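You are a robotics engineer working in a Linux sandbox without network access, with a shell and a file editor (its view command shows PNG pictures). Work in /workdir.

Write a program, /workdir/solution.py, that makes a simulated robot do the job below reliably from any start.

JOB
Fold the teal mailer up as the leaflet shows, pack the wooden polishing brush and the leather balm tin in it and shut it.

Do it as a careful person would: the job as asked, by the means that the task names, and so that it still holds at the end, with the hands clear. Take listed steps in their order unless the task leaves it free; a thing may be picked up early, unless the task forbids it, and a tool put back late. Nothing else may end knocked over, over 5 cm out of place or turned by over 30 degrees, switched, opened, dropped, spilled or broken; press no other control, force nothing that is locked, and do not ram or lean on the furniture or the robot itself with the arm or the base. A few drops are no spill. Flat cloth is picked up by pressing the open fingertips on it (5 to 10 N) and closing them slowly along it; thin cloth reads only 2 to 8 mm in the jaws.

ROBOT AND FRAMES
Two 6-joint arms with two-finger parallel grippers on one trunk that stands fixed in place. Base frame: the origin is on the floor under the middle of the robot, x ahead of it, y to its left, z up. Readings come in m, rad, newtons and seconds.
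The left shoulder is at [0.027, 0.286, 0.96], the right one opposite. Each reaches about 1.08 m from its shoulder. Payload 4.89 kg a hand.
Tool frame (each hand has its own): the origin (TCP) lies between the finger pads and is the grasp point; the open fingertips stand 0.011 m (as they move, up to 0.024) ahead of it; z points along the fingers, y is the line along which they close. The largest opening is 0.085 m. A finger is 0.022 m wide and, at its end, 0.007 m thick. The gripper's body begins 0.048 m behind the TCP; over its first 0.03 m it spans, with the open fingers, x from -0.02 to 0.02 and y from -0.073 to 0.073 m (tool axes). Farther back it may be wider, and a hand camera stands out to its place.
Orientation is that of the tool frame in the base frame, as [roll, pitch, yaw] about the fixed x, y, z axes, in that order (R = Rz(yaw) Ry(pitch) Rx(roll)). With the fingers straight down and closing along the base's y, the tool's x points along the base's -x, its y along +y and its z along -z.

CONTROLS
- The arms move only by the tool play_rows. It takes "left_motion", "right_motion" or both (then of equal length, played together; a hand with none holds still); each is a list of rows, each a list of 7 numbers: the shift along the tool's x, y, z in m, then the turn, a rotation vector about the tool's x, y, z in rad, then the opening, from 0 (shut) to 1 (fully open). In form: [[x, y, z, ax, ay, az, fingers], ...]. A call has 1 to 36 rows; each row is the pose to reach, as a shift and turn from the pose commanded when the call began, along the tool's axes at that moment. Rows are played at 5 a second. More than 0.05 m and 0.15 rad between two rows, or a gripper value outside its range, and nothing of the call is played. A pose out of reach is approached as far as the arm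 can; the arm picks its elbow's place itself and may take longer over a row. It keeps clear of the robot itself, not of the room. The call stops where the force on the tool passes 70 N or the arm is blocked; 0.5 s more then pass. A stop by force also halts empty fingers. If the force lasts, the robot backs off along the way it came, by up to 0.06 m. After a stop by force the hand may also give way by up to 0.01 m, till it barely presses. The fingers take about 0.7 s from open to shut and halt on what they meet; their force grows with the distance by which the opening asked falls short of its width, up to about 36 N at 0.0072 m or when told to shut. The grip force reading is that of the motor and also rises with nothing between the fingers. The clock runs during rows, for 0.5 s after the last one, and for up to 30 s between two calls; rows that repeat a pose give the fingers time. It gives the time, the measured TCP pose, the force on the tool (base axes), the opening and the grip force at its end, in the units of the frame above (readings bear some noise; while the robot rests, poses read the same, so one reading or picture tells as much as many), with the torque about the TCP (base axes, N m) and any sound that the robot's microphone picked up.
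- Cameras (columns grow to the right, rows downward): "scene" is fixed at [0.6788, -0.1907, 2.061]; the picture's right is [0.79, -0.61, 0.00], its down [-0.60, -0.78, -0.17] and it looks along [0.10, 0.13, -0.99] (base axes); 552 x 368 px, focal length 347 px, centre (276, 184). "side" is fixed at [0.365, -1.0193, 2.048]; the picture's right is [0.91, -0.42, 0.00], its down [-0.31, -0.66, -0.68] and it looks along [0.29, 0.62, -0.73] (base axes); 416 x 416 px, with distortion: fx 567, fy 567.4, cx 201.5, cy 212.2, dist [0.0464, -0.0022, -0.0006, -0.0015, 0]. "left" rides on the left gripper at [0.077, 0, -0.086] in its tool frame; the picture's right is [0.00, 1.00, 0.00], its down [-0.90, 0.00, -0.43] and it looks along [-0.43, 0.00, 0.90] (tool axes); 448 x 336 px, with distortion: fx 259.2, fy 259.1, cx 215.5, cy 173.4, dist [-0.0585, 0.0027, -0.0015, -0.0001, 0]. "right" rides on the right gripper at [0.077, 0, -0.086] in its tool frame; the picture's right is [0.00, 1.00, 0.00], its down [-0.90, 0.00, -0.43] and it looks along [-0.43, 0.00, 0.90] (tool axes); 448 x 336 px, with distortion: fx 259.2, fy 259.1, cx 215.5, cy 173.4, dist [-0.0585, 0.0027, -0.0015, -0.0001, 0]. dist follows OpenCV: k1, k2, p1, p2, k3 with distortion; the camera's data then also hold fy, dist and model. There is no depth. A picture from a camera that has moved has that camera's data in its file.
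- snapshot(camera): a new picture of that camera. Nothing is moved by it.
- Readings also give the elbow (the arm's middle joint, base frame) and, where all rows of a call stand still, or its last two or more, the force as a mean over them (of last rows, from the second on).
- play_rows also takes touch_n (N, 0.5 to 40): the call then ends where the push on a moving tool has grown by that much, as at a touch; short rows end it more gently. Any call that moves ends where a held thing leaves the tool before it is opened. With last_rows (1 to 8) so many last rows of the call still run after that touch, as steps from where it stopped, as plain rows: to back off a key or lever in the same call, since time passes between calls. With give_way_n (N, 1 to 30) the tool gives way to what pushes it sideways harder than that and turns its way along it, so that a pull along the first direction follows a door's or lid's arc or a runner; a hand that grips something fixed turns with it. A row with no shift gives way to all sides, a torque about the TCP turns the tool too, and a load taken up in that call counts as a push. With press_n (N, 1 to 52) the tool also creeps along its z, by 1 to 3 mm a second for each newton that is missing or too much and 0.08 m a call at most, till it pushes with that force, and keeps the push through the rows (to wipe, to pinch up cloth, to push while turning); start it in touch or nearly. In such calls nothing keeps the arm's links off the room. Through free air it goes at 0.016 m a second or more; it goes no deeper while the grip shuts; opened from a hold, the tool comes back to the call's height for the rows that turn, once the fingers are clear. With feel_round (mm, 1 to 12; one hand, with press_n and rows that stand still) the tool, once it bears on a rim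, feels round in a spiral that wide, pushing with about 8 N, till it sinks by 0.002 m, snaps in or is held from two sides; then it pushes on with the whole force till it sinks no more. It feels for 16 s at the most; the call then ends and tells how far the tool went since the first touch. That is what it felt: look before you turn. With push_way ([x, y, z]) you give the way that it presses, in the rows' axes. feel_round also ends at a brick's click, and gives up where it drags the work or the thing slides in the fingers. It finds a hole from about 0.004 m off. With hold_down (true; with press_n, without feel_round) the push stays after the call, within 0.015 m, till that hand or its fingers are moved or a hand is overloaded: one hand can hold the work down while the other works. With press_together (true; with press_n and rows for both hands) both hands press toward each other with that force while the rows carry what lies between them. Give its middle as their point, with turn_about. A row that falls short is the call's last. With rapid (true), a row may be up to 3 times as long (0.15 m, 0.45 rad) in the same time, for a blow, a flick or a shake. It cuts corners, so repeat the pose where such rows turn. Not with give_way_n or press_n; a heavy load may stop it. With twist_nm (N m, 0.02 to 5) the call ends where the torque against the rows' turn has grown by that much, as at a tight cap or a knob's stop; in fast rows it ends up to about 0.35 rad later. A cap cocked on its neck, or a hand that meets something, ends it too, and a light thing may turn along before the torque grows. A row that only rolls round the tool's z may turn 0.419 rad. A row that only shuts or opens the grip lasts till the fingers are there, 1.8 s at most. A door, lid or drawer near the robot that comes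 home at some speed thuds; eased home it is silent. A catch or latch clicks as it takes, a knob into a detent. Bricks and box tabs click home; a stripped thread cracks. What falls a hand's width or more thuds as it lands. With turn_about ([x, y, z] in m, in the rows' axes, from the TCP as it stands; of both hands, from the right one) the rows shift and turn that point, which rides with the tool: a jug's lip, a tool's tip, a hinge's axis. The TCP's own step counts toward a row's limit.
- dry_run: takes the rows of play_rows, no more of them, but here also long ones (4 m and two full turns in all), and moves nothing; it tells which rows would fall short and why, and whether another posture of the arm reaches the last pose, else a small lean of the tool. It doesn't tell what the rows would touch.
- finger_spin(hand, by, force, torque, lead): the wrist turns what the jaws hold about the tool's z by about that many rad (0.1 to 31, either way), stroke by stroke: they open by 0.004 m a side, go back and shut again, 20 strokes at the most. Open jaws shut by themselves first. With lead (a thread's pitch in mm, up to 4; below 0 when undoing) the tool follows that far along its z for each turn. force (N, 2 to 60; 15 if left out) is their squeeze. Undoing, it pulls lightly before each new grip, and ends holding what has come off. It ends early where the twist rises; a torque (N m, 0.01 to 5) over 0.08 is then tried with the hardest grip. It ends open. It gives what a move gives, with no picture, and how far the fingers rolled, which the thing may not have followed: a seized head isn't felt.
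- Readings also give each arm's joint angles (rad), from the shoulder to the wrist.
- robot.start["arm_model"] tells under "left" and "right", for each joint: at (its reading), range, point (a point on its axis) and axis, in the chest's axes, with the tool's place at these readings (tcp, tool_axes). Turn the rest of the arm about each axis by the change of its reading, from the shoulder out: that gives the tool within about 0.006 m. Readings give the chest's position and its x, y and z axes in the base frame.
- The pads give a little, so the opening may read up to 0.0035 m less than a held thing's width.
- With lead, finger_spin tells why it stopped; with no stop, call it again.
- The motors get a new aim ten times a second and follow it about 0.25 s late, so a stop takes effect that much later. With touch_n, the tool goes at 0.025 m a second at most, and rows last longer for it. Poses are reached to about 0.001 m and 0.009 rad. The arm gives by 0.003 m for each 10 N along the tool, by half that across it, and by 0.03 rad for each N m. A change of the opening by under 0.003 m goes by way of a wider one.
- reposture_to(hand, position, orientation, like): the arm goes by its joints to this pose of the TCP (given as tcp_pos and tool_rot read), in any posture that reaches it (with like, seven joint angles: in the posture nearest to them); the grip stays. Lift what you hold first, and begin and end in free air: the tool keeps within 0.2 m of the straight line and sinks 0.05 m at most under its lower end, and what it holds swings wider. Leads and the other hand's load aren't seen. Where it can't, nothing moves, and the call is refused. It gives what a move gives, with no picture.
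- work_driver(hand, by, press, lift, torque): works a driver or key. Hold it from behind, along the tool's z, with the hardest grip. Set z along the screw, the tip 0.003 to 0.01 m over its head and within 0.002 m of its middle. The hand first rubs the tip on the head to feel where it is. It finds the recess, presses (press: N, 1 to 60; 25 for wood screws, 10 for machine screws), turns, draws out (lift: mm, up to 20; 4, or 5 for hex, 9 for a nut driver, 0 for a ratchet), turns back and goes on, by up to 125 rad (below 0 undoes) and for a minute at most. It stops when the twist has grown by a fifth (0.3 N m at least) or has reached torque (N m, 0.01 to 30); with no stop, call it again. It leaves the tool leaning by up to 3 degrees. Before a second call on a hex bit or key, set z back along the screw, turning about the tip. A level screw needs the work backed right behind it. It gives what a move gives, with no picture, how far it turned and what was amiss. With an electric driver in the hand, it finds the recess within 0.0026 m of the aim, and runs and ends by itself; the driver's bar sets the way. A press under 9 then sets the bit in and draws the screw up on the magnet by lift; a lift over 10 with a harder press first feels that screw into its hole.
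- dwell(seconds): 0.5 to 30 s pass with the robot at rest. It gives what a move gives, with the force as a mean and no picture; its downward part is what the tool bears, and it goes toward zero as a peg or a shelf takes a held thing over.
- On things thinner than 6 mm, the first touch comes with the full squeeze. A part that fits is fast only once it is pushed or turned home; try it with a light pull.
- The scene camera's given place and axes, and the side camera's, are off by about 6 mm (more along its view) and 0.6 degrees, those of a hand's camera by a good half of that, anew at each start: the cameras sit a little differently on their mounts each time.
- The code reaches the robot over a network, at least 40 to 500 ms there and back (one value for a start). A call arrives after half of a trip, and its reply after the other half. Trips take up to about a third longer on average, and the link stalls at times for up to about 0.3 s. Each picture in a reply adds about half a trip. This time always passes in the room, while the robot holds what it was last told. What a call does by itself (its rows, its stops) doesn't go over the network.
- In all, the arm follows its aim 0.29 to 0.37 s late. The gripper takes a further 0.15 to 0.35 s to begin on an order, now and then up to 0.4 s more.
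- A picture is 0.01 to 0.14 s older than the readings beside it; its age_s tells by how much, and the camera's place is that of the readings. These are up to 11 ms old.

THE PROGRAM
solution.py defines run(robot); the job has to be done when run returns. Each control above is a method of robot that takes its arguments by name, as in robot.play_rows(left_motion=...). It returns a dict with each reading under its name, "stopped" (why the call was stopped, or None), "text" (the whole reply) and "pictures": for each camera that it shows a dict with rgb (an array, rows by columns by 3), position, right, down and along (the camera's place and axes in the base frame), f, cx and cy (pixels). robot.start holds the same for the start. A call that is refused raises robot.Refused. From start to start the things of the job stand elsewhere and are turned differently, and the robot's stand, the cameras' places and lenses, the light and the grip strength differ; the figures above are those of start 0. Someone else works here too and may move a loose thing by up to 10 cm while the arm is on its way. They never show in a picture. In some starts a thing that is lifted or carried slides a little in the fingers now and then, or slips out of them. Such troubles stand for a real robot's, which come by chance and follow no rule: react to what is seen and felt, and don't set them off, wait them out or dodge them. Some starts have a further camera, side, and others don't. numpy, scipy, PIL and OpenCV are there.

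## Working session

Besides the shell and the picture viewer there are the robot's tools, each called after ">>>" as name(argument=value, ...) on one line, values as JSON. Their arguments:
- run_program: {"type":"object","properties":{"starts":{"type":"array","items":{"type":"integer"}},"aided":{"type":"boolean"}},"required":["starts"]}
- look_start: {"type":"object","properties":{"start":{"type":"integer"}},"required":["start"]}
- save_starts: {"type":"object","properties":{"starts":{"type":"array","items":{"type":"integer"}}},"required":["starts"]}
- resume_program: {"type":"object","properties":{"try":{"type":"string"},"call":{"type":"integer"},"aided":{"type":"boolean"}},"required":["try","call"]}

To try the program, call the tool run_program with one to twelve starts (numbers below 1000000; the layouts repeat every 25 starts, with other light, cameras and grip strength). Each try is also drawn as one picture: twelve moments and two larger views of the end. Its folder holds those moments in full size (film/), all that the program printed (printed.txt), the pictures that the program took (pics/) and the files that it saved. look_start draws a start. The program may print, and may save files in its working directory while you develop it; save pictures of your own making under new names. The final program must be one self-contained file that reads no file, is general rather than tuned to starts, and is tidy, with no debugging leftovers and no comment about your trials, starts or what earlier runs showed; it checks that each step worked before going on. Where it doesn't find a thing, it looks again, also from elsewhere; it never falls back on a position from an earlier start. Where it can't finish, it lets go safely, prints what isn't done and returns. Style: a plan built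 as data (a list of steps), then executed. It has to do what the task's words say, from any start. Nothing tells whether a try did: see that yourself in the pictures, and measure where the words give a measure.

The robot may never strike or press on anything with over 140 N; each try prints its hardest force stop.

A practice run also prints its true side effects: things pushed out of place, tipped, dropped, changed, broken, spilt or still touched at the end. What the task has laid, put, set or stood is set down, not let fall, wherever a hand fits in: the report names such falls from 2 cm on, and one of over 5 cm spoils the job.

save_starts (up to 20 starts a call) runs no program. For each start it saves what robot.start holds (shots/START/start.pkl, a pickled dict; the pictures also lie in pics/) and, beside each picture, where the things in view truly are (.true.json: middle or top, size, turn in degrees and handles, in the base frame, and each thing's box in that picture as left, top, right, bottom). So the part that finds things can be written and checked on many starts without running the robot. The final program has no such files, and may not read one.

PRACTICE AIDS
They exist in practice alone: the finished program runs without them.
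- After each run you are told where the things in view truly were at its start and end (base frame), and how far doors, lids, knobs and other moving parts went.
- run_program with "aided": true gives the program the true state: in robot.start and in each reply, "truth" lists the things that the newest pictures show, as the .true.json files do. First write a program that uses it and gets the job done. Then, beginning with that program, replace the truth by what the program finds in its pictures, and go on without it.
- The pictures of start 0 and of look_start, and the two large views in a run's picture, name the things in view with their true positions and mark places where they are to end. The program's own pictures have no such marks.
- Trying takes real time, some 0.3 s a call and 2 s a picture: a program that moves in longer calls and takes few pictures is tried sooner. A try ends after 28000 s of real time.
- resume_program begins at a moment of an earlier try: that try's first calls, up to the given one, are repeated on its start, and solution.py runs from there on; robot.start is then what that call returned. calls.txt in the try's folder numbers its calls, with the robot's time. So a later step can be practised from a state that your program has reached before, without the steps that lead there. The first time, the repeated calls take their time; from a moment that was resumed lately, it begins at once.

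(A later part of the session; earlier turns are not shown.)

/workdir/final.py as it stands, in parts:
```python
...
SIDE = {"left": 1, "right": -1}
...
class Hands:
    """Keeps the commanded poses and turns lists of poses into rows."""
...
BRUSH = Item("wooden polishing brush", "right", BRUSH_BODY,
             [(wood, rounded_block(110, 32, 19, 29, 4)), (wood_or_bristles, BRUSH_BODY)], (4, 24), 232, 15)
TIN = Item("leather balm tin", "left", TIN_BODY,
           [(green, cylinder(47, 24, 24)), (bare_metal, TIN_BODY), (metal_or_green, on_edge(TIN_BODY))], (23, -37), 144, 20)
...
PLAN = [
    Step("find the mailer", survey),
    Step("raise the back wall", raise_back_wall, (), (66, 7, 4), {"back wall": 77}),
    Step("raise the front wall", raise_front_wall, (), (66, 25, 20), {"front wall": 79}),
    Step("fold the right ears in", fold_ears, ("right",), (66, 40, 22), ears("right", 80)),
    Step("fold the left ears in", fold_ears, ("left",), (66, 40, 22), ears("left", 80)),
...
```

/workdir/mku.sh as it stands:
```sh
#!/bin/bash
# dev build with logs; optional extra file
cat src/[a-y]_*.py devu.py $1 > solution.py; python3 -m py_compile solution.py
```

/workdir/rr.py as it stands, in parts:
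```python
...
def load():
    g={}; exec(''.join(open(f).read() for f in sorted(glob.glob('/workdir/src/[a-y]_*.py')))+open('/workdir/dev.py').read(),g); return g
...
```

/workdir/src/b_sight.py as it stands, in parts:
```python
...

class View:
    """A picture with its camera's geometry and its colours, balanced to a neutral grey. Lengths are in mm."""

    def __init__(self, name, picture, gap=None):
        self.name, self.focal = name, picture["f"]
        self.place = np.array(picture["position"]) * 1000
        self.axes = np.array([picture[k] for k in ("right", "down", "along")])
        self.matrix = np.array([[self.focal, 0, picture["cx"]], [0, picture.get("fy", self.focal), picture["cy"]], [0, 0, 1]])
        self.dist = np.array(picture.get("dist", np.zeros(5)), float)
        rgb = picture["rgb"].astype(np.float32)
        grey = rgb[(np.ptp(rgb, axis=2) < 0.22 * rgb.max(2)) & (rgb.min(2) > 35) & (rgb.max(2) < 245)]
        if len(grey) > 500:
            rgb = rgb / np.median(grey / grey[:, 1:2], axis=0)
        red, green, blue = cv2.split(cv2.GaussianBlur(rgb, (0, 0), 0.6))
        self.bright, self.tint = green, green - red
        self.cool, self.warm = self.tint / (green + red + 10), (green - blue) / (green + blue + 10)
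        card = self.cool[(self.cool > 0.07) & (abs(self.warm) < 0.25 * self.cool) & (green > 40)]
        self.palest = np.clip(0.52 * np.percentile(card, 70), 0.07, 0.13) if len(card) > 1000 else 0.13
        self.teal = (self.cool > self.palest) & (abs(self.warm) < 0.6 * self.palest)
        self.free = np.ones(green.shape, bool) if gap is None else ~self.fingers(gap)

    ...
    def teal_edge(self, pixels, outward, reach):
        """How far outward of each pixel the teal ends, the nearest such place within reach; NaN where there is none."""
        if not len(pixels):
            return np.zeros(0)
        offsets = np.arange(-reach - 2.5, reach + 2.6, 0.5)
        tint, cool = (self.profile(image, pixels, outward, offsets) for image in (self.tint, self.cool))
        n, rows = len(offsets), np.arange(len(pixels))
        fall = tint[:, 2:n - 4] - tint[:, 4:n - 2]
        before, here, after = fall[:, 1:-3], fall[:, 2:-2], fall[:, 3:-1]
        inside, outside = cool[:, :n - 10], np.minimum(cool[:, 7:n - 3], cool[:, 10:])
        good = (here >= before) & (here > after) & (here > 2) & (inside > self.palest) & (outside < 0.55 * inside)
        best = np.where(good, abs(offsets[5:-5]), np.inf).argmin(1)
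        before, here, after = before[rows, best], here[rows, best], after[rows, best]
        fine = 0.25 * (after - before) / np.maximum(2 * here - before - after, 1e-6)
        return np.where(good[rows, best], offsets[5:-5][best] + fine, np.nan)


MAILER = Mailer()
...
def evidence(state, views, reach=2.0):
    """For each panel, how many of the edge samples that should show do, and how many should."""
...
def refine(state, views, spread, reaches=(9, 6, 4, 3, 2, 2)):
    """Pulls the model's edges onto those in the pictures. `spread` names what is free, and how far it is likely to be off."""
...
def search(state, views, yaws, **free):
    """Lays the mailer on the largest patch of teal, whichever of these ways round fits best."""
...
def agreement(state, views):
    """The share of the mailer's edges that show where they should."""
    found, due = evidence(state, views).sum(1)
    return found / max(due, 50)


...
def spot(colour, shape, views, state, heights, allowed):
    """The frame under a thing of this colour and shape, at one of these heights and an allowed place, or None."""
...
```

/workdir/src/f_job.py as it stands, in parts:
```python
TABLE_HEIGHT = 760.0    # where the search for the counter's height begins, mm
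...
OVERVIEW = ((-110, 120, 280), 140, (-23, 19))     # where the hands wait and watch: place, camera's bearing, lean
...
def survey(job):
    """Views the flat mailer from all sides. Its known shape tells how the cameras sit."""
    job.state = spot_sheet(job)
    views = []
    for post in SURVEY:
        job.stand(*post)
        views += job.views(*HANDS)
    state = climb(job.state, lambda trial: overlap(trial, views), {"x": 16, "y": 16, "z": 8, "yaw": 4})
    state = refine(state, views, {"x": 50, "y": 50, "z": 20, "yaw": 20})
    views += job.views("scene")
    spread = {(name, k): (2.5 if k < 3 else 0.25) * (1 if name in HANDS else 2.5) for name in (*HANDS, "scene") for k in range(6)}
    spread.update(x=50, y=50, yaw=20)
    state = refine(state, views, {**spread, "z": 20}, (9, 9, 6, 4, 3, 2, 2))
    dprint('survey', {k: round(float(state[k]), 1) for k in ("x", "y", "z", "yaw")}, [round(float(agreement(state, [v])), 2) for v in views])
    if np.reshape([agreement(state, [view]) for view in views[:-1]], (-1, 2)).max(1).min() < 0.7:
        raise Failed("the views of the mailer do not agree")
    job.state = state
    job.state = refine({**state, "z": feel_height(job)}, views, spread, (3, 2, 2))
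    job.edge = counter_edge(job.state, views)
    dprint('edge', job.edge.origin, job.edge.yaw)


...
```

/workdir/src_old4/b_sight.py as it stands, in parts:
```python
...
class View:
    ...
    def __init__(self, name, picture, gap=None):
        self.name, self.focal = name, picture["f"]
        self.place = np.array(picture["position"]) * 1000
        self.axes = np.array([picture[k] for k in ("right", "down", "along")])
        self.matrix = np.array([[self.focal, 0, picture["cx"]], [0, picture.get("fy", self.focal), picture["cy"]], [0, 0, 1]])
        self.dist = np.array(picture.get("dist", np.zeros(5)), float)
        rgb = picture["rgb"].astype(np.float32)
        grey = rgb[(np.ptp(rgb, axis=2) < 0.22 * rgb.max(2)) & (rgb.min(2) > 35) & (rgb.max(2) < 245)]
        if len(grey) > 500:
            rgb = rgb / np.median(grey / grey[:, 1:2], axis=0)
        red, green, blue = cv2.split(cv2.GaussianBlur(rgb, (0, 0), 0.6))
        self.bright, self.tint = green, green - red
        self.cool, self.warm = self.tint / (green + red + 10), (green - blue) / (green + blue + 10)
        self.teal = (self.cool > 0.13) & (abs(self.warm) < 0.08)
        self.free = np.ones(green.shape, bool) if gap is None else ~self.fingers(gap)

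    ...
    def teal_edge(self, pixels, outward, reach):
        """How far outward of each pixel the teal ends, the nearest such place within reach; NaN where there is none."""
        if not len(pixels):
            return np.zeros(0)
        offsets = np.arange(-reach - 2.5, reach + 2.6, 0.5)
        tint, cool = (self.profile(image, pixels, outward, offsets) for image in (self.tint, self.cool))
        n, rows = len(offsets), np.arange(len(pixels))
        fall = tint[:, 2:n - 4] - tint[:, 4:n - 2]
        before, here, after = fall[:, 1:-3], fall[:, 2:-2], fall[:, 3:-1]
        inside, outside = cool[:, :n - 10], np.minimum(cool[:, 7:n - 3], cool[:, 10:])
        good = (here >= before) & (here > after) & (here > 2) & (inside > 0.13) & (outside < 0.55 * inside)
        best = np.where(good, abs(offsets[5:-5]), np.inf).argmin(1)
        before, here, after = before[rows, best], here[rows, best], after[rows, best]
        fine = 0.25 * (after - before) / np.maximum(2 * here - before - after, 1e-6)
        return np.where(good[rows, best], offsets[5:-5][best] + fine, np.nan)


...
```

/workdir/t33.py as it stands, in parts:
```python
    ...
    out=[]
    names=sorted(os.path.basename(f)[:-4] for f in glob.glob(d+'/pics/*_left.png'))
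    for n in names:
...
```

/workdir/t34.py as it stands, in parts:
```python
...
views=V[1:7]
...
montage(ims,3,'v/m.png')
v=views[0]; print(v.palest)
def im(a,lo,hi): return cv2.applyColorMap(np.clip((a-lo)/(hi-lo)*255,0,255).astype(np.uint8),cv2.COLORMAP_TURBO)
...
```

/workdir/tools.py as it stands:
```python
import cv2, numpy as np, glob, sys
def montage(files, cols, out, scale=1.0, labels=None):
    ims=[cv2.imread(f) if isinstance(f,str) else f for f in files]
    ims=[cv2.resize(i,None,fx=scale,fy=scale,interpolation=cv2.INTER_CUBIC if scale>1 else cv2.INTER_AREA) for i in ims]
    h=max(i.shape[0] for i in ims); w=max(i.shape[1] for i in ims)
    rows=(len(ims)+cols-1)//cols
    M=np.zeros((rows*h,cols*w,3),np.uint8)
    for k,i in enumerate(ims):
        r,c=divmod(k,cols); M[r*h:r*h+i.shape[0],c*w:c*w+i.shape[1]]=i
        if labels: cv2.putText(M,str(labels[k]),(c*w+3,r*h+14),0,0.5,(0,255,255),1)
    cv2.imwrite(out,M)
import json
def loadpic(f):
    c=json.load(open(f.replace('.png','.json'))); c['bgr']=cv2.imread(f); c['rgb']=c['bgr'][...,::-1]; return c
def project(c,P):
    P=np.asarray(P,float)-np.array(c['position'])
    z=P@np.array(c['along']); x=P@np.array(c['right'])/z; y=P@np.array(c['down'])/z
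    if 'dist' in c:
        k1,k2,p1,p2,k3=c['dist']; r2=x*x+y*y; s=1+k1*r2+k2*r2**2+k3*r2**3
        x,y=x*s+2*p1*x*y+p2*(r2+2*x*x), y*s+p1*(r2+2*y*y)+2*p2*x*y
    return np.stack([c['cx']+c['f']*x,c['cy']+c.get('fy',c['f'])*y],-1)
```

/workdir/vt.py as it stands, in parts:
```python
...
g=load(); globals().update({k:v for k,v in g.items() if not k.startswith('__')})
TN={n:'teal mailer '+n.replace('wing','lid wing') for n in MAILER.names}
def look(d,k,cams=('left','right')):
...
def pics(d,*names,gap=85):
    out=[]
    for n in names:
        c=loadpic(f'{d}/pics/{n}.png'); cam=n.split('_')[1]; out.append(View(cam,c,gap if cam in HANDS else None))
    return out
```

View /workdir/v/m.png

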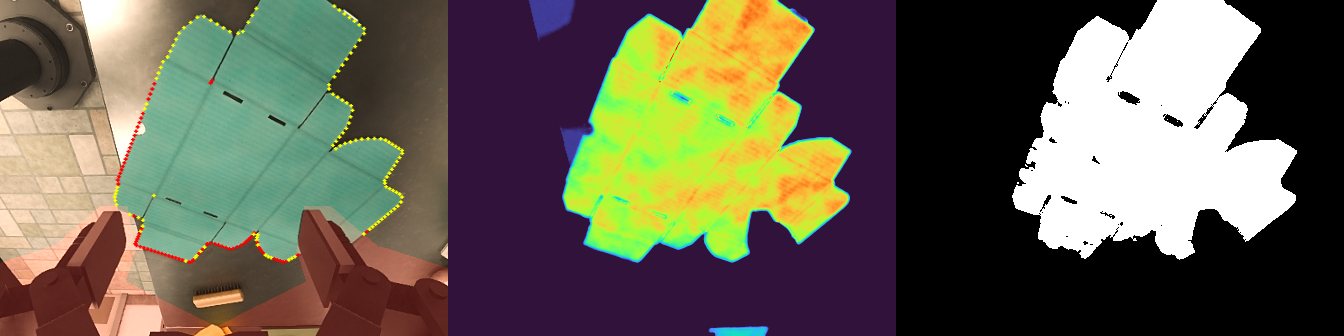

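```bash
cd /workdir; cat > t37.py <<'E'
import glob,os,cv2,numpy as np
def old(rgb):
    grey = rgb[(np.ptp(rgb, axis=2) < 0.22 * rgb.max(2)) & (rgb.min(2) > 35) & (rgb.max(2) < 245)]
    return np.median(grey / grey[:, 1:2], axis=0) if len(grey)>500 else np.ones(3)
def new(rgb):
    px=rgb[::2,::2].reshape(-1,3); px=px[(px.min(1)>25)&(px.max(1)<245)]
    cast=np.ones(3)
    for tol in (0.42,0.22):
        b=px/cast
        grey=px[(np.ptp(b,axis=1)<tol*b.max(1))&(b[:,1]<1.2*b[:,0])]
        if len(grey)>200: cast=np.median(grey/grey[:,1:2],axis=0)
    return cast
for d in sorted(glob.glob('runs/03[36]_start*')):
    s=d[5:]
    for cam in ('left','right','scene'):
        fs=sorted(glob.glob(d+f'/pics/*_{cam}.png')); I=[cv2.imread(f)[...,::-1].astype(np.float32) for f in fs]
        o=np.array([old(i) for i in I])[:,[0,2]]; n=np.array([new(i) for i in I])[:,[0,2]]
        s+=f" | {np.median(n,0).round(2)} dev old {abs(o-np.median(n,0)).max():.2f} new {abs(n-np.median(n,0)).max():.2f} d {np.median(abs(o-n)):.3f}" if cam!='scene' else f" | {np.median(n,0).round(2)} {abs(o-n).max():.2f}"
    print(s)
E
python3 t37.py
```

```text
033_start10 | [1.01 0.94] dev old 0.02 new 0.02 d 0.000 | [0.95 0.98] dev old 0.02 new 0.02 d 0.000 | [1.   0.97] 0.00
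033_start11 | [1.06 0.89] dev old 0.01 new 0.01 d 0.003 | [1.08 0.86] dev old 0.03 new 0.01 d 0.019 | [1.03 0.89] 0.01
033_start13 | [1.   0.91] dev old 0.02 new 0.02 d 0.001 | [1.03 0.89] dev old 0.02 new 0.02 d 0.003 | [1.01 0.88] 0.00
033_start14 | [1.03 0.9 ] dev old 0.01 new 0.01 d 0.001 | [1.   0.92] dev old 0.01 new 0.01 d 0.000 | [1.02 0.91] 0.00
033_start15 | [1.02 0.9 ] dev old 0.01 new 0.01 d 0.001 | [1.03 0.91] dev old 0.01 new 0.02 d 0.001 | [1.01 0.93] 0.01
033_start17 | [1.05 0.9 ] dev old 0.01 new 0.01 d 0.001 | [1.07 0.88] dev old 0.03 new 0.02 d 0.018 | [1.04 0.89] 0.00
033_start18 | [0.97 0.98] dev old 0.02 new 0.02 d 0.002 | [1.01 0.95] dev old 0.03 new 0.02 d 0.000 | [1.   0.94] 0.00
033_start3 | [1.04 0.89] dev old 0.01 new 0.01 d 0.001 | [1.  0.9] dev old 0.02 new 0.02 d 0.000 | [1.06 0.88] 0.01
033_start4 | [1.   0.92] dev old 0.01 new 0.01 d 0.000 | [1.   0.93] dev old 0.01 new 0.01 d 0.001 | [1.03 0.93] 0.00
033_start6 | [1.   0.89] dev old 0.01 new 0.01 d 0.002 | [1.09 0.88] dev old 0.02 new 0.01 d 0.014 | [1.04 0.9 ] 0.00
033_start7 | [1.03 0.93] dev old 0.01 new 0.01 d 0.001 | [1.05 0.91] dev old 0.01 new 0.01 d 0.005 | [1.03 0.94] 0.00
033_start9 | [1.01 0.93] dev old 0.01 new 0.01 d 0.001 | [1.05 0.92] dev old 0.02 new 0.02 d 0.002 | [1.05 0.93] 0.00
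036_start100 | [1.03 0.9 ] dev old 0.02 new 0.02 d 0.001 | [1.   0.91] dev old 0.01 new 0.01 d 0.000 | [1.03 0.89] 0.00
036_start101 | [1.   0.95] dev old 0.01 new 0.02 d 0.001 | [1.   0.96] dev old 0.01 new 0.01 d 0.000 | [1.02 0.95] 0.00
036_start102 | [1.04 0.91] dev old 0.01 new 0.01 d 0.000 | [1.02 0.93] dev old 0.01 new 0.01 d 0.001 | [1.05 0.89] 0.01
036_start103 | [1.16 0.81] dev old 0.31 new 0.01 d 0.076 | [1.04 0.92] dev old 0.02 new 0.02 d 0.001 | [1.05 0.88] 0.01
036_start104 | [1.06 0.93] dev old 0.02 new 0.02 d 0.001 | [1.   0.95] dev old 0.02 new 0.02 d 0.000 | [0.96 0.97] 0.00
036_start105 | [1.03 0.93] dev old 0.02 new 0.02 d 0.001 | [1.04 0.93] dev old 0.02 new 0.02 d 0.001 | [1.01 0.93] 0.00
036_start106 | [1.06 0.93] dev old 0.01 new 0.01 d 0.001 | [1.03 0.97] dev old 0.02 new 0.01 d 0.001 | [1.01 0.96] 0.00
036_start107 | [1.03 0.91] dev old 0.01 new 0.01 d 0.001 | [1.08 0.9 ] dev old 0.01 new 0.01 d 0.007 | [1.03 0.92] 0.00
036_start108 | [0.97 0.96] dev old 0.01 new 0.02 d 0.001 | [1.   0.95] dev old 0.02 new 0.02 d 0.000 | [1.03 0.93] 0.00
036_start109 | [1.01 0.93] dev old 0.01 new 0.01 d 0.000 | [1.04 0.92] dev old 0.01 new 0.01 d 0.001 | [1.11 0.91] 0.01
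036_start110 | [1.02 0.9 ] dev old 0.02 new 0.02 d 0.001 | [1.02 0.91] dev old 0.01 new 0.01 d 0.002 | [1.03 0.9 ] 0.01
036_start111 | [1.   0.94] dev old 0.02 new 0.02 d 0.000 | [1.06 0.88] dev old 0.02 new 0.01 d 0.007 | [1.04 0.93] 0.01
```

```bash
cd /workdir; python3 - <<'E'
def sub(f,a,b):
    s=open(f).read(); assert s.count(a)==1,(f,a,s.count(a)); open(f,'w').write(s.replace(a,b))
sub('src/b_sight.py','''        card = self.cool[(self.cool > 0.07) & (abs(self.warm) < 0.25 * self.cool) & (green > 40)]
        self.palest = np.clip(0.52 * np.percentile(card, 70), 0.07, 0.13) if len(card) > 1000 else 0.13
        self.teal = (self.cool > self.palest) & (abs(self.warm) < 0.6 * self.palest)
''','''        self.teal = (self.cool > 0.13) & (abs(self.warm) < 0.08)
''')
sub('src/b_sight.py','(inside > self.palest)','(inside > 0.13)')
sub('src/b_sight.py','''        rgb = picture["rgb"].astype(np.float32)
        grey = rgb[(np.ptp(rgb, axis=2) < 0.22 * rgb.max(2)) & (rgb.min(2) > 35) & (rgb.max(2) < 245)]
        if len(grey) > 500:
            rgb = rgb / np.median(grey / grey[:, 1:2], axis=0)
        red, green, blue = cv2.split(cv2.GaussianBlur(rgb, (0, 0), 0.6))
''','''        red, green, blue = cv2.split(cv2.GaussianBlur(balanced(picture["rgb"].astype(np.float32)), (0, 0), 0.6))
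''')
sub('src/b_sight.py','''class View:
''','''def balanced(rgb):
    """The picture without its colour cast, judged first from all its dull pixels and then from the greyest of them."""
    pixels, cast = rgb[::2, ::2].reshape(-1, 3), np.ones(3, np.float32)
    pixels = pixels[(pixels.min(1) > 25) & (pixels.max(1) < 245)]
    for dull in (0.5, 0.22):
        even = pixels / cast
        grey = pixels[(np.ptp(even, axis=1) < dull * even.max(1)) & (even[:, 1] < 1.3 * even[:, 0])]
        if len(grey) > 200:
            cast = np.median(grey / grey[:, 1:2], axis=0)
    return rgb / cast


class View:
''')
sub('src/f_job.py','''    if np.reshape([agreement(state, [view]) for view in views[:-1]], (-1, 2)).max(1).min() < 0.7:
''','''    if any(max(agreement(state, [view]) for view in views[k:k + 2]) < 0.7 for k in range(0, len(views) - 1, 2)):
''')
s=open('t34.py').read().replace('print(v.palest)','print(v.cool.dtype,np.percentile(v.cool[v.teal],[10,70]))'); open('t34.py','w').write(s)
E
python3 t34.py runs/036_start103 | tail -4; grep -n "def balanced" -A3 src/b_sight.py | head; cat t30.py | head -30
```

```text
{'x': 745.8, 'y': -16.1, 'z': 820.2, 'yaw': -28.2}
[0.96, 0.96, 0.95, 0.97, 0.96, 0.96, 0.83]
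float32 [0.22857074 0.28472518]
1419 [0.8547486 1.        0.8447205]
109:def balanced(rgb):
110-    """The picture without its colour cast, judged first from all its dull pixels and then from the greyest of them."""
111-    pixels, cast = rgb[::2, ::2].reshape(-1, 3), np.ones(3, np.float32)
112-    pixels = pixels[(pixels.min(1) > 25) & (pixels.max(1) < 245)]
from vt import *
import os
def last_state(d): return pickle.load(open(sorted(glob.glob(d+'/state*.pkl'))[-1],'rb'))['state']
def go(s,names,it,inside):
    d=f'runs/034_start{s}'; st=last_state(d); box=Frame(st['x']/1e3,st['y']/1e3,st['z']/1e3,st['yaw'])
    ov=lambda p:(lambda u,v,w:abs(u)<63.5 and abs(v)<103)(*box.local(p))
    vs=pics(d,*names)
    al=ov if inside else (lambda p: not ov(p) and .6<p[0]<1.08 and abs(p[1])<.6)
    t=time.time()
    r=[spot(*l,vs,st,st['z']+np.arange(3,68,10) if inside else [st['z']],al) for l in it.looks]
    print(s,names,it.name[:6],[f and (box.local(f.origin).round().tolist(),round(f.yaw-box.yaw)) for f in r],round(time.time()-t,1))
go(7,('298_left','299_right'),TIN,1); go(7,('298_left','299_right'),BRUSH,1)
go(7,('286_scene',),TIN,0)
for n in('288_left','290_left','292_left','294_left'): go(7,(n,),TIN,0)
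go(12,('225_right',),BRUSH,0); go(12,('223_scene',),BRUSH,0); go(12,('223_scene',),TIN,0)
go(19,('246_right',),BRUSH,0); go(21,('229_right',),BRUSH,0); go(21,('227_scene',),BRUSH,0)
go(9,('241_left','242_right'),BRUSH,1); go(0,('241_left','242_right'),BRUSH,1)
for s in (12,19,21):
    fs=sorted(f[:-4] for f in os.listdir(f'runs/034_start{s}/pics') if f.endswith('png'))[-2:]
    go(s,fs,TIN,1); go(s,fs,BRUSH,1)
```

>>> save_starts(starts=[500,501,502,503,504,505,506,507,508,509,510,511,512,513,514,515,516,517,518,519])

```text
shots/500: start.pkl, pics/000_scene.true.json, pics/000_right.true.json, pics/000_left.true.json, pics/000_side.true.json
shots/501: start.pkl, pics/000_scene.true.json, pics/000_right.true.json, pics/000_left.true.json, pics/000_side.true.json
shots/502: start.pkl, pics/000_scene.true.json, pics/000_right.true.json, pics/000_left.true.json, pics/000_side.true.json
shots/503: start.pkl, pics/000_scene.true.json, pics/000_right.true.json, pics/000_left.true.json, pics/000_side.true.json
shots/504: start.pkl, pics/000_scene.true.json, pics/000_right.true.json, pics/000_left.true.json, pics/000_side.true.json
shots/505: start.pkl, pics/000_scene.true.json, pics/000_right.true.json, pics/000_left.true.json, pics/000_side.true.json
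shots/506: start.pkl, pics/000_scene.true.json, pics/000_right.true.json, pics/000_left.true.json, pics/000_side.true.json
shots/507: start.pkl, pics/000_scene.true.json, pics/000_right.true.json, pics/000_left.true.json, pics/000_side.true.json
shots/508: start.pkl, pics/000_scene.true.json, pics/000_right.true.json, pics/000_left.true.json, pics/000_side.true.json
shots/509: start.pkl, pics/000_scene.true.json, pics/000_right.true.json, pics/000_left.true.json, pics/000_side.true.json
shots/510: start.pkl, pics/000_scene.true.json, pics/000_right.true.json, pics/000_left.true.json, pics/000_side.true.json
shots/511: start.pkl, pics/000_scene.true.json, pics/000_right.true.json, pics/000_left.true.json, pics/000_side.true.json
shots/512: start.pkl, pics/000_scene.true.json, pics/000_right.true.json, pics/000_left.true.json, pics/000_side.true.json
shots/513: start.pkl, pics/000_scene.true.json, pics/000_right.true.json, pics/000_left.true.json, pics/000_side.true.json
shots/514: start.pkl, pics/000_scene.true.json, pics/000_right.true.json, pics/000_left.true.json, pics/000_side.true.json
shots/515: start.pkl, pics/000_scene.true.json, pics/000_right.true.json, pics/000_left.true.json, pics/000_side.true.json
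shots/516: start.pkl, pics/000_scene.true.json, pics/000_right.true.json, pics/000_left.true.json, pics/000_side.true.json
shots/517: start.pkl, pics/000_scene.true.json, pics/000_right.true.json, pics/000_left.true.json, pics/000_side.true.json
shots/518: start.pkl, pics/000_scene.true.json, pics/000_right.true.json, pics/000_left.true.json, pics/000_side.true.json
shots/519: start.pkl, pics/000_scene.true.json, pics/000_right.true.json, pics/000_left.true.json, pics/000_side.true.json
```

```bash
cd /workdir; cat > t38.py <<'E'
from vt import *
import os,sys
# replay the looks of a final run offline: box pose at each OVERVIEW pair
d=sys.argv[1]
names=sorted(os.path.basename(f)[:-4] for f in glob.glob(d+'/pics/*_left.png'))
T={int(l.split()[0]):float(l.split()[1]) for l in open(d+'/calls.txt')}
print(' '.join(f"{n[:3]}:t{T.get(int(n[:3]),0):.0f}:{np.round(np.array(json.load(open(f'{d}/pics/{n}.json'))['position'])[:2]*1000).astype(int).tolist()}".replace(' ','') for n in names))
E
python3 t38.py runs/036_start100; python3 t38.py runs/036_start101;  python3 t38.py runs/036_start106; ls runs/036_start100/film
```

```text
000:t0:[455,178] 003:t4:[722,208] 007:t10:[653,87] 010:t14:[523,189] 020:t31:[524,175] 023:t35:[519,113] 032:t53:[461,157] 052:t108:[464,158] 066:t145:[466,151] 079:t173:[467,150] 092:t210:[467,149] 099:t241:[426,149] 110:t260:[428,152] 137:t334:[430,150] 152:t370:[441,37] 159:t386:[426,35] 172:t418:[420,32] 179:t433:[471,33] 190:t457:[475,36] 203:t476:[473,36] 215:t499:[473,35] 232:t534:[475,36] 235:t541:[625,22] 240:t0:[605,268] 242:t0:[636,275] 253:t0:[476,35] 256:t0:[630,20] 271:t0:[473,35] 274:t0:[672,183]
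000:t0:[438,220] 003:t5:[764,124] 007:t11:[694,4] 011:t17:[565,110] 021:t34:[564,104] 024:t42:[792,82] 033:t60:[461,156] 055:t124:[462,157] 069:t165:[465,152] 082:t193:[469,152] 095:t236:[465,154] 102:t255:[427,154] 114:t286:[431,152] 126:t315:[430,152] 143:t358:[436,54] 149:t372:[429,53] 164:t412:[426,52] 171:t425:[474,54] 183:t452:[475,53] 195:t470:[479,52] 205:t494:[477,55] 222:t532:[478,54] 225:t0:[631,41] 230:t0:[655,314] 232:t0:[680,319] 243:t0:[480,54] 246:t0:[631,38] 260:t0:[475,54] 263:t0:[677,201]
000:t0:[465,287] 003:t4:[760,232] 007:t8:[690,111] 010:t11:[561,215] 019:t25:[561,209] 023:t29:[595,187] 031:t44:[461,159] 052:t98:[465,160] 065:t127:[469,153] 078:t157:[470,151] 092:t194:[470,150] 099:t210:[428,151] 110:t239:[431,152] 126:t274:[427,148] 141:t308:[436,145] 148:t326:[474,147] 160:t340:[477,147] 171:t359:[476,149] 182:t372:[477,148] 201:t410:[479,148] 204:t414:[631,134] 209:t422:[627,305] 211:t0:[659,311] 222:t0:[478,148] 225:t0:[631,133] 239:t0:[479,146] 242:t0:[675,295]
00_0s.png
01_21s.png
02_49s.png
03_76s.png
04_107s.png
05_139s.png
06_187s.png
07_241s.png
08_305s.png
09_384s.png
10_459s.png
11_544s.png
```

```bash
cd /workdir; python3 - <<'E'
from tools import montage
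f=['runs/036_start100/pics/110_left.png','runs/036_start100/pics/137_left.png','runs/036_start100/film/08_305s.png','runs/036_start101/pics/114_left.png','runs/036_start101/pics/126_left.png','runs/036_start101/pics/143_left.png']
import cv2
ims=[cv2.resize(cv2.imread(x),(448,336)) for x in f]
montage(ims,3,'v/m.png',1.0)
E
awk '$2>195 && $2<330' runs/036_start100/calls.txt | awk '{printf "%s:%s:%s ",$1,$2,substr($4,1,4)}'; echo; awk '$2>215 && $2<300' runs/036_start101/calls.txt | awk '{printf "%s:%s:%s ",$1,$2,substr($4,1,4)}'
```

```text
89:200.2:play 90:207.0:play 91:208.5:play 92:210.1:play 93:212.9:play 94:216.8:play 95:220.7:play 96:223.1:play 97:226.9:play 98:228.7:play 99:241.3:play 100:242.7:play 101:244.2:play 102:245.8:play 103:247.3:play 104:248.5:play 105:252.6:play 106:255.1:play 107:257.0:play 108:259.4:play 109:259.6:snap 110:260.1:snap 111:267.7:play 112:272.9:play 113:274.5:play 114:276.7:play 115:279.8:play 116:283.1:play 117:285.0:play 118:288.2:play 119:290.0:play 120:291.9:play 121:294.4:play 122:294.7:snap 123:295.2:snap 124:301.8:play 125:304.4:play 126:306.2:play 127:308.4:play 128:308.6:snap 129:309.1:snap 130:313.8:play 131:315.4:play 132:319.7:play 133:322.7:play 134:326.3:play 135:328.2:play 
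91:223.5:play 92:225.7:play 93:227.9:play 94:231.5:play 95:235.5:play 96:238.3:play 97:239.6:play 98:240.0:snap 99:240.7:snap 100:248.6:play 101:253.0:play 102:254.8:play 103:256.5:play 104:258.8:play 105:262.1:play 106:266.2:play 107:268.2:play 108:271.5:play 109:273.4:play 110:275.4:play 111:278.1:play 112:278.6:snap 113:279.3:snap 114:285.8:play 115:288.1:play 116:290.0:play 117:292.2:play 118:292.6:snap 119:293.3:snap 120:298.5:play 
```

View /workdir/v/m.png

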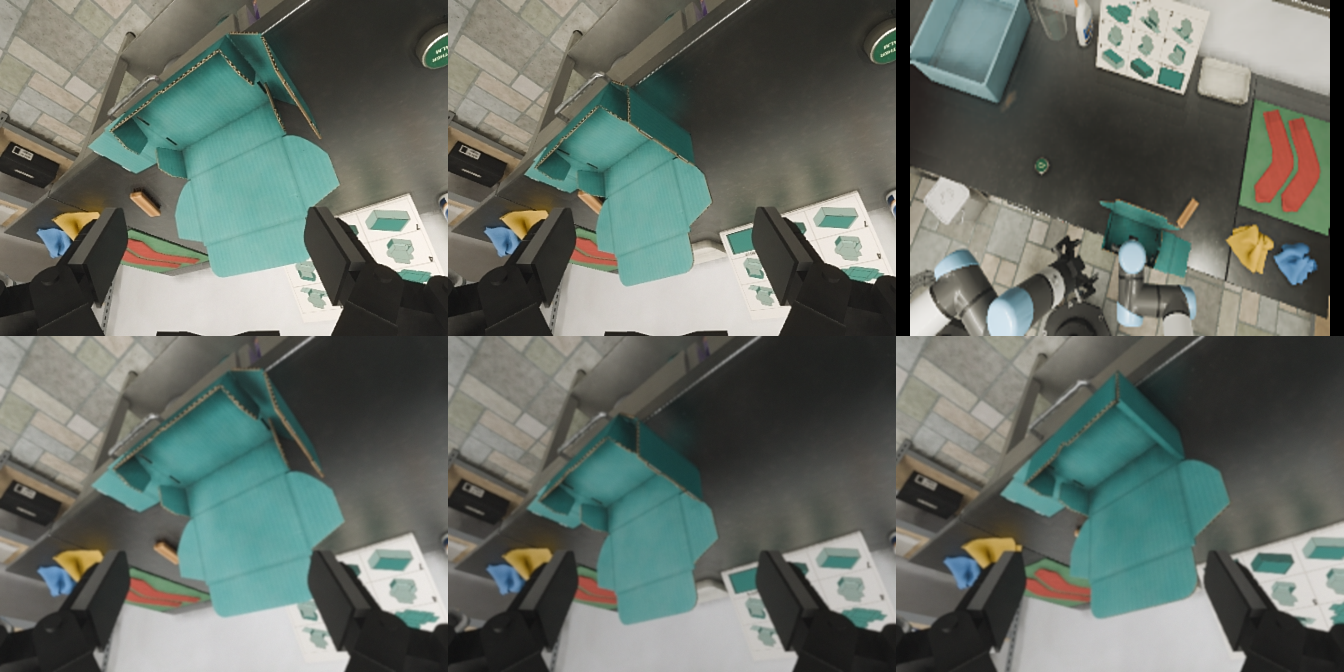

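```bash
cd /workdir; grep -H "lock the" runs/03*/printed.txt | cut -c1-170; cat runs/036_start100/pics/137_left.json | tr -d ' \n' | cut -c1-600; echo; for d in runs/033_start*; do echo $d $(grep -A1 "on ears" $d/log.txt | sed 's/TRUE.*//' | tr '\n' ' ' | cut -c1-200); done; grep -A3 "on ears" runs/033_start10/log.txt | cut -c1-250
```

```text
runs/032_start3/printed.txt:Trying to lock the right side wall: the inner wall caught on the way down; the right front ear stands at 67 degrees; the right back ear stands
runs/032_start3/printed.txt:Trying to lock the right side wall: the inner wall caught on the way down; the right front ear stands at 67 degrees; the right back ear stands
runs/032_start3/printed.txt:Trying to lock the right side wall: the inner wall caught on the way down; the right front ear stands at 68 degrees; the right back ear stands
runs/032_start3/printed.txt:Trying to lock the right side wall: the right front ear stands at 56 degrees; the right back ear stands at 62 degrees; the right outer wall st
runs/032_start3/printed.txt:Not done: lock the right side wall, fold the left wing in, fold the right wing in, crease the tuck flap, pack the polishing brush, pack the ba
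runs/036_start100/printed.txt:Trying to lock the left side wall: the left outer wall stands at 52 degrees; the left wall top stands at 22 degrees; the left inner wall sta
runs/036_start101/printed.txt:Trying to lock the left side wall: the inner wall caught on the way down; the left outer wall stands at 52 degrees; the left wall top stands
runs/036_start103/printed.txt:Not done: find the mailer, raise the back wall, raise the front wall, fold the right ears in, fold the left ears in, crease the left side wa
{"position":[0.4303,0.1495,1.1477],"right":[0.6408,0.7677,0.0082],"down":[0.4298,-0.3676,0.8248],"along":[0.6361,-0.525,-0.5654],"f":259.2,"cx":215.5,"cy":173.4,"fy":259.1,"dist":[-0.0585,0.0027,-0.0015,-0.0001,0],"model":"radial","age_s":0.053}

runs/033_start10 on ears t=198 L [0, 0, 0] R [1, -1, 6] r[0, 1, 2] w 52 40 held t=200 L [0, 0, 0] R [0, 0, 9] r[1, 1, 4] w 52 40
runs/033_start11 on ears t=209 L [0, 0, 0] R [0, 0, 5] r[1, 0, 2] w 53 40 held t=213 L [0, 0, 0] R [0, -1, 8] r[1, 0, 4] w 53 42
runs/033_start13 on ears t=197 L [0, 0, 0] R [0, -1, 8] l[0, 2, 0] r[1, 1, 2] w 52 40 held t=198 L [0, 0, 0] R [0, 0, 8] l[0, 2, 0] r[0, 1, 3] w 52 40
runs/033_start14 on ears t=204 L [0, 0, 0] R [0, 0, 5] r[0, 1, 2] w 52 39 held t=205 L [0, 0, 0] R [-1, -1, 8] r[1, 1, 4] w 52 39
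runs/033_start15 on ears t=181 L [0, 1, 2] R [0, 0, 9] l[1, -4, 0] r[-1, -4, 4] w 52 41 held t=181 L [0, 1, 2] R [0, 0, 9] l[1, -4, 0] r[-1, -4, 4] w 52 41
runs/033_start17 on ears t=182 L [0, 0, 0] R [0, -1, 5] r[0, 0, 3] w 52 40 held t=183 L [0, 0, 0] R [0, -1, 8] r[1, 0, 4] w 52 40
runs/033_start18 on ears t=207 L [0, 0, 0] R [0, 0, 4] r[1, 1, 3] w 52 39 held t=209 L [0, 0, 0] R [0, -1, 9] r[1, 1, 4] w 52 39
runs/033_start3 on ears t=198 L [0, 1, 2] R [0, 0, 6] l[1, -2, 0] r[0, -1, 2] w 52 39 held t=200 L [0, 1, 2] R [0, 0, 8] l[1, -2, 0] r[1, 0, 4] w 52 39
runs/033_start4 on ears t=189 L [0, 0, 0] R [1, -1, 6] l[2, 1, 0] r[1, 1, 3] w 51 40 held t=191 L [0, 0, 0] R [0, 1, 9] l[2, 1, 0] r[1, 0, 4] w 51 40
runs/033_start6 on ears t=217 L [0, 0, 0] R [0, 0, 5] r[0, 0, 2] w 52 38 held t=218 L [0, 0, 0] R [0, -1, 8] l[-2, 0, 0] r[0, 1, 4] w 52 39
runs/033_start7 on ears t=193 L [0, 0, 0] R [0, 0, 5] r[0, 0, 2] w 52 39 held t=196 L [0, 0, 0] R [-1, -1, 8] r[1, 1, 4] w 52 41
runs/033_start9 on ears t=194 L [0, 0, 0] R [0, 0, 4] r[1, 0, 3] w 52 40 held t=195 L [0, 0, 0] R [0, 0, 8] r[1, 0, 4] w 52 40
on ears t=198 L [0, 0, 0] R [1, -1, 6] r[0, 1, 2] w 52 40  TRUE [-1, -1, 1],-0 lfe=83 lbe=86 lw=7 low=51 lwt=20 liw=14 rfe=80 rbe=78
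held t=200 L [0, 0, 0] R [0, 0, 9] r[1, 1, 4] w 52 40  TRUE [-1, -1, 2],-0 lfe=84 lbe=87 lw=7 low=51 lwt=20 liw=14 rfe=80 rbe=78
flat t=202 L [1, 0, 2] R [-2, 0, 8] r[1, 1, 3] w 53 40  TRUE [-1, -1, 1],-0 F=87 lfe=90 lbe=90 lw=7 low=90 lwt=56 liw=29 rfe=80 rbe=78
down t=204 L [0, -2, 2] R [0, -1, 8] l[0, -2, 0] r[1, 1, 3] w 52 41  TRUE [1, 0, 1],-1 B=90 lfe=89 lbe=90 lw=7 low=88 lwt=98 liw=34 rfe=79 rbe=78
```

```bash
cd /workdir; cat > t39.py <<'E'
from vt import *
import os,sys
st={'z':820.}
for s,it in ((102,BRUSH),(108,TIN),(109,TIN)):
    d=f'runs/036_start{s}'
    names=sorted(os.path.basename(f)[:-4] for f in glob.glob(d+'/pics/*.png'))
    out=[]
    for n in names:
        k=int(n[:3]); cam=n[4:]
        if k<170 or cam not in(it.hand,'scene'): continue
        if cam!='scene' and (f'{k+1:03d}_right' in names and cam=='left' or f'{k-1:03d}_left' in names and cam=='right'): continue
        f=spot(*it.looks[0],pics(d,n),st,[820.],lambda p:.6<p[0]<1.08 and .2<p[1]*SIDE[it.hand]<.6)
        out.append(f"{n}:{None if f is None else (f.origin[:2]*1000).round().astype(int).tolist()+[round(f.yaw)]}")
    print(s,it.name,*out)
E
python3 t39.py
cat > t40.py <<'E'
from vt import *
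import os,sys
st0={**dict.fromkeys(["x","y","yaw",*MAILER.names],0.0),"z":TABLE_HEIGHT}
for s in sys.argv[1:]:
    S=pickle.load(open(f'shots/{s}/start.pkl','rb')); T={t['name']:t for t in (lambda j:j if isinstance(j,list) else j.get('things',j.get('truth')))(json.load(open(f'shots/{s}/pics/000_scene.true.json')))}
    V=[View('scene',S['pictures']['scene'])]
    state=search(st0,V,range(-180,180,15),z=40); state=refine(state,V,{"x":50,"y":50,"z":50,"yaw":20})
    m=T.get('teal mailer'); f,du=evidence(state,V).sum(1)
    o=f"{s} {f:.0f}/{du:.0f} "+(str(np.round([state['x']-m['centre'][0]*1e3,state['y']-m['centre'][1]*1e3,state['z']-820,(state['yaw']-m['yaw']-90+180)%360-180]).astype(int).tolist()) if m else '?')
    for it in (BRUSH,TIN):
        fr=spot(*it.looks[0],V,{},[820.],lambda p:.59<p[0]<1.07 and abs(p[1])<.6)
        o+=' '+it.name[:3]+(':hidden' if it.name not in T else '')+(' None' if fr is None else ' '+str(round(np.linalg.norm(fr.origin[:2]-T[it.name]['centre'][:2])*1000)) if it.name in T else ' found')
    o+=' cast '+str([np.round((p['rgb'].astype(np.float32).mean((0,1))/balanced(p['rgb'].astype(np.float32)).mean((0,1)))[[0,2]],2).tolist() for k,p in S['pictures'].items() if k!='side']).replace('0000','')[:0]
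    print(o)
E
python3 t40.py $(seq 500 519) | tr '\n' ';' | sed 's/ cast //g'
```

```text
102 wooden polishing brush 194_scene:[834, -342, 17] 196_right:[832, -349, 20] 198_right:[831, -349, 21] 211_scene:[787, -397, 20] 213_right:[789, -401, 21] 215_right:[789, -401, 21] 232_scene:None
108 leather balm tin 190_scene:[777, 285, 59] 211_scene:[777, 285, 60] 213_left:[765, 272, 104] 215_left:[764, 272, 94] 229_scene:[732, 247, 145] 231_left:[723, 235, 95] 233_left:[721, 234, 91]
109 leather balm tin 188_scene:[760, 303, 15] 209_scene:[760, 303, 15] 211_left:[757, 317, 82] 213_left:[757, 317, 90] 226_scene:[730, 253, 11] 228_left:[727, 266, 83] 230_left:[727, 265, 166]
500 212/238 [11, 12, 5, 0] woo 13 lea 14;501 218/236 [-3, 17, 8, 0] woo 13 lea 15;502 221/238 [-7, -4, 12, 0] woo 9 lea 6;503 221/239 [15, 10, 13, 0] woo 20 lea 20;504 223/237 [-3, -1, 2, 0] woo 3 lea 8;505 224/238 [5, -3, 18, 0] woo 12 lea 5;506 222/238 [-5, -2, 9, 0] woo 6 lea 6;507 218/240 [0, 8, 19, 1] woo 6 lea 13;508 221/241 [-13, -18, 11, 0] woo 21 lea 22;509 219/236 [8, 2, 5, 0] woo 11 lea 8;510 221/234 [-5, 7, 6, -1] woo 7 lea 4;511 212/232 [19, 9, 18, -1] woo 19 lea 20;512 215/235 [9, 24, 14, 0] woo 25 lea 22;513 220/238 [-2, -6, 3, 0] woo 10 lea 12;514 222/237 [9, -5, 12, 1] woo 18 lea 6;515 223/238 [5, 9, 4, 0] woo 10 lea 9;516 223/235 [9, 26, 11, 1] woo 27 lea 29;517 217/235 [-15, -5, 1, 0] woo 17 lea 15;518 219/237 [0, -1, 7, 1] woo 3 lea 3;519 220/239 [10, 18, 1, 0] woo 18 lea 16;
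```

```bash
cd /workdir; cat > ex1.py <<'E'

_one=Hands.one
_lock=lock_side
def lock_side(job,hand):
    mv=job.hands.move
    def mv2(*a,**o):
        r=mv(*a,**o); job.log('  .'); return r
    job.hands.move=mv2
    try: _lock(job,hand)
    finally: del job.hands.move
PLAN[6]=PLAN[6]._replace(action=lock_side)
E
./mku.sh ex1.py
```

```text
(no output)
```

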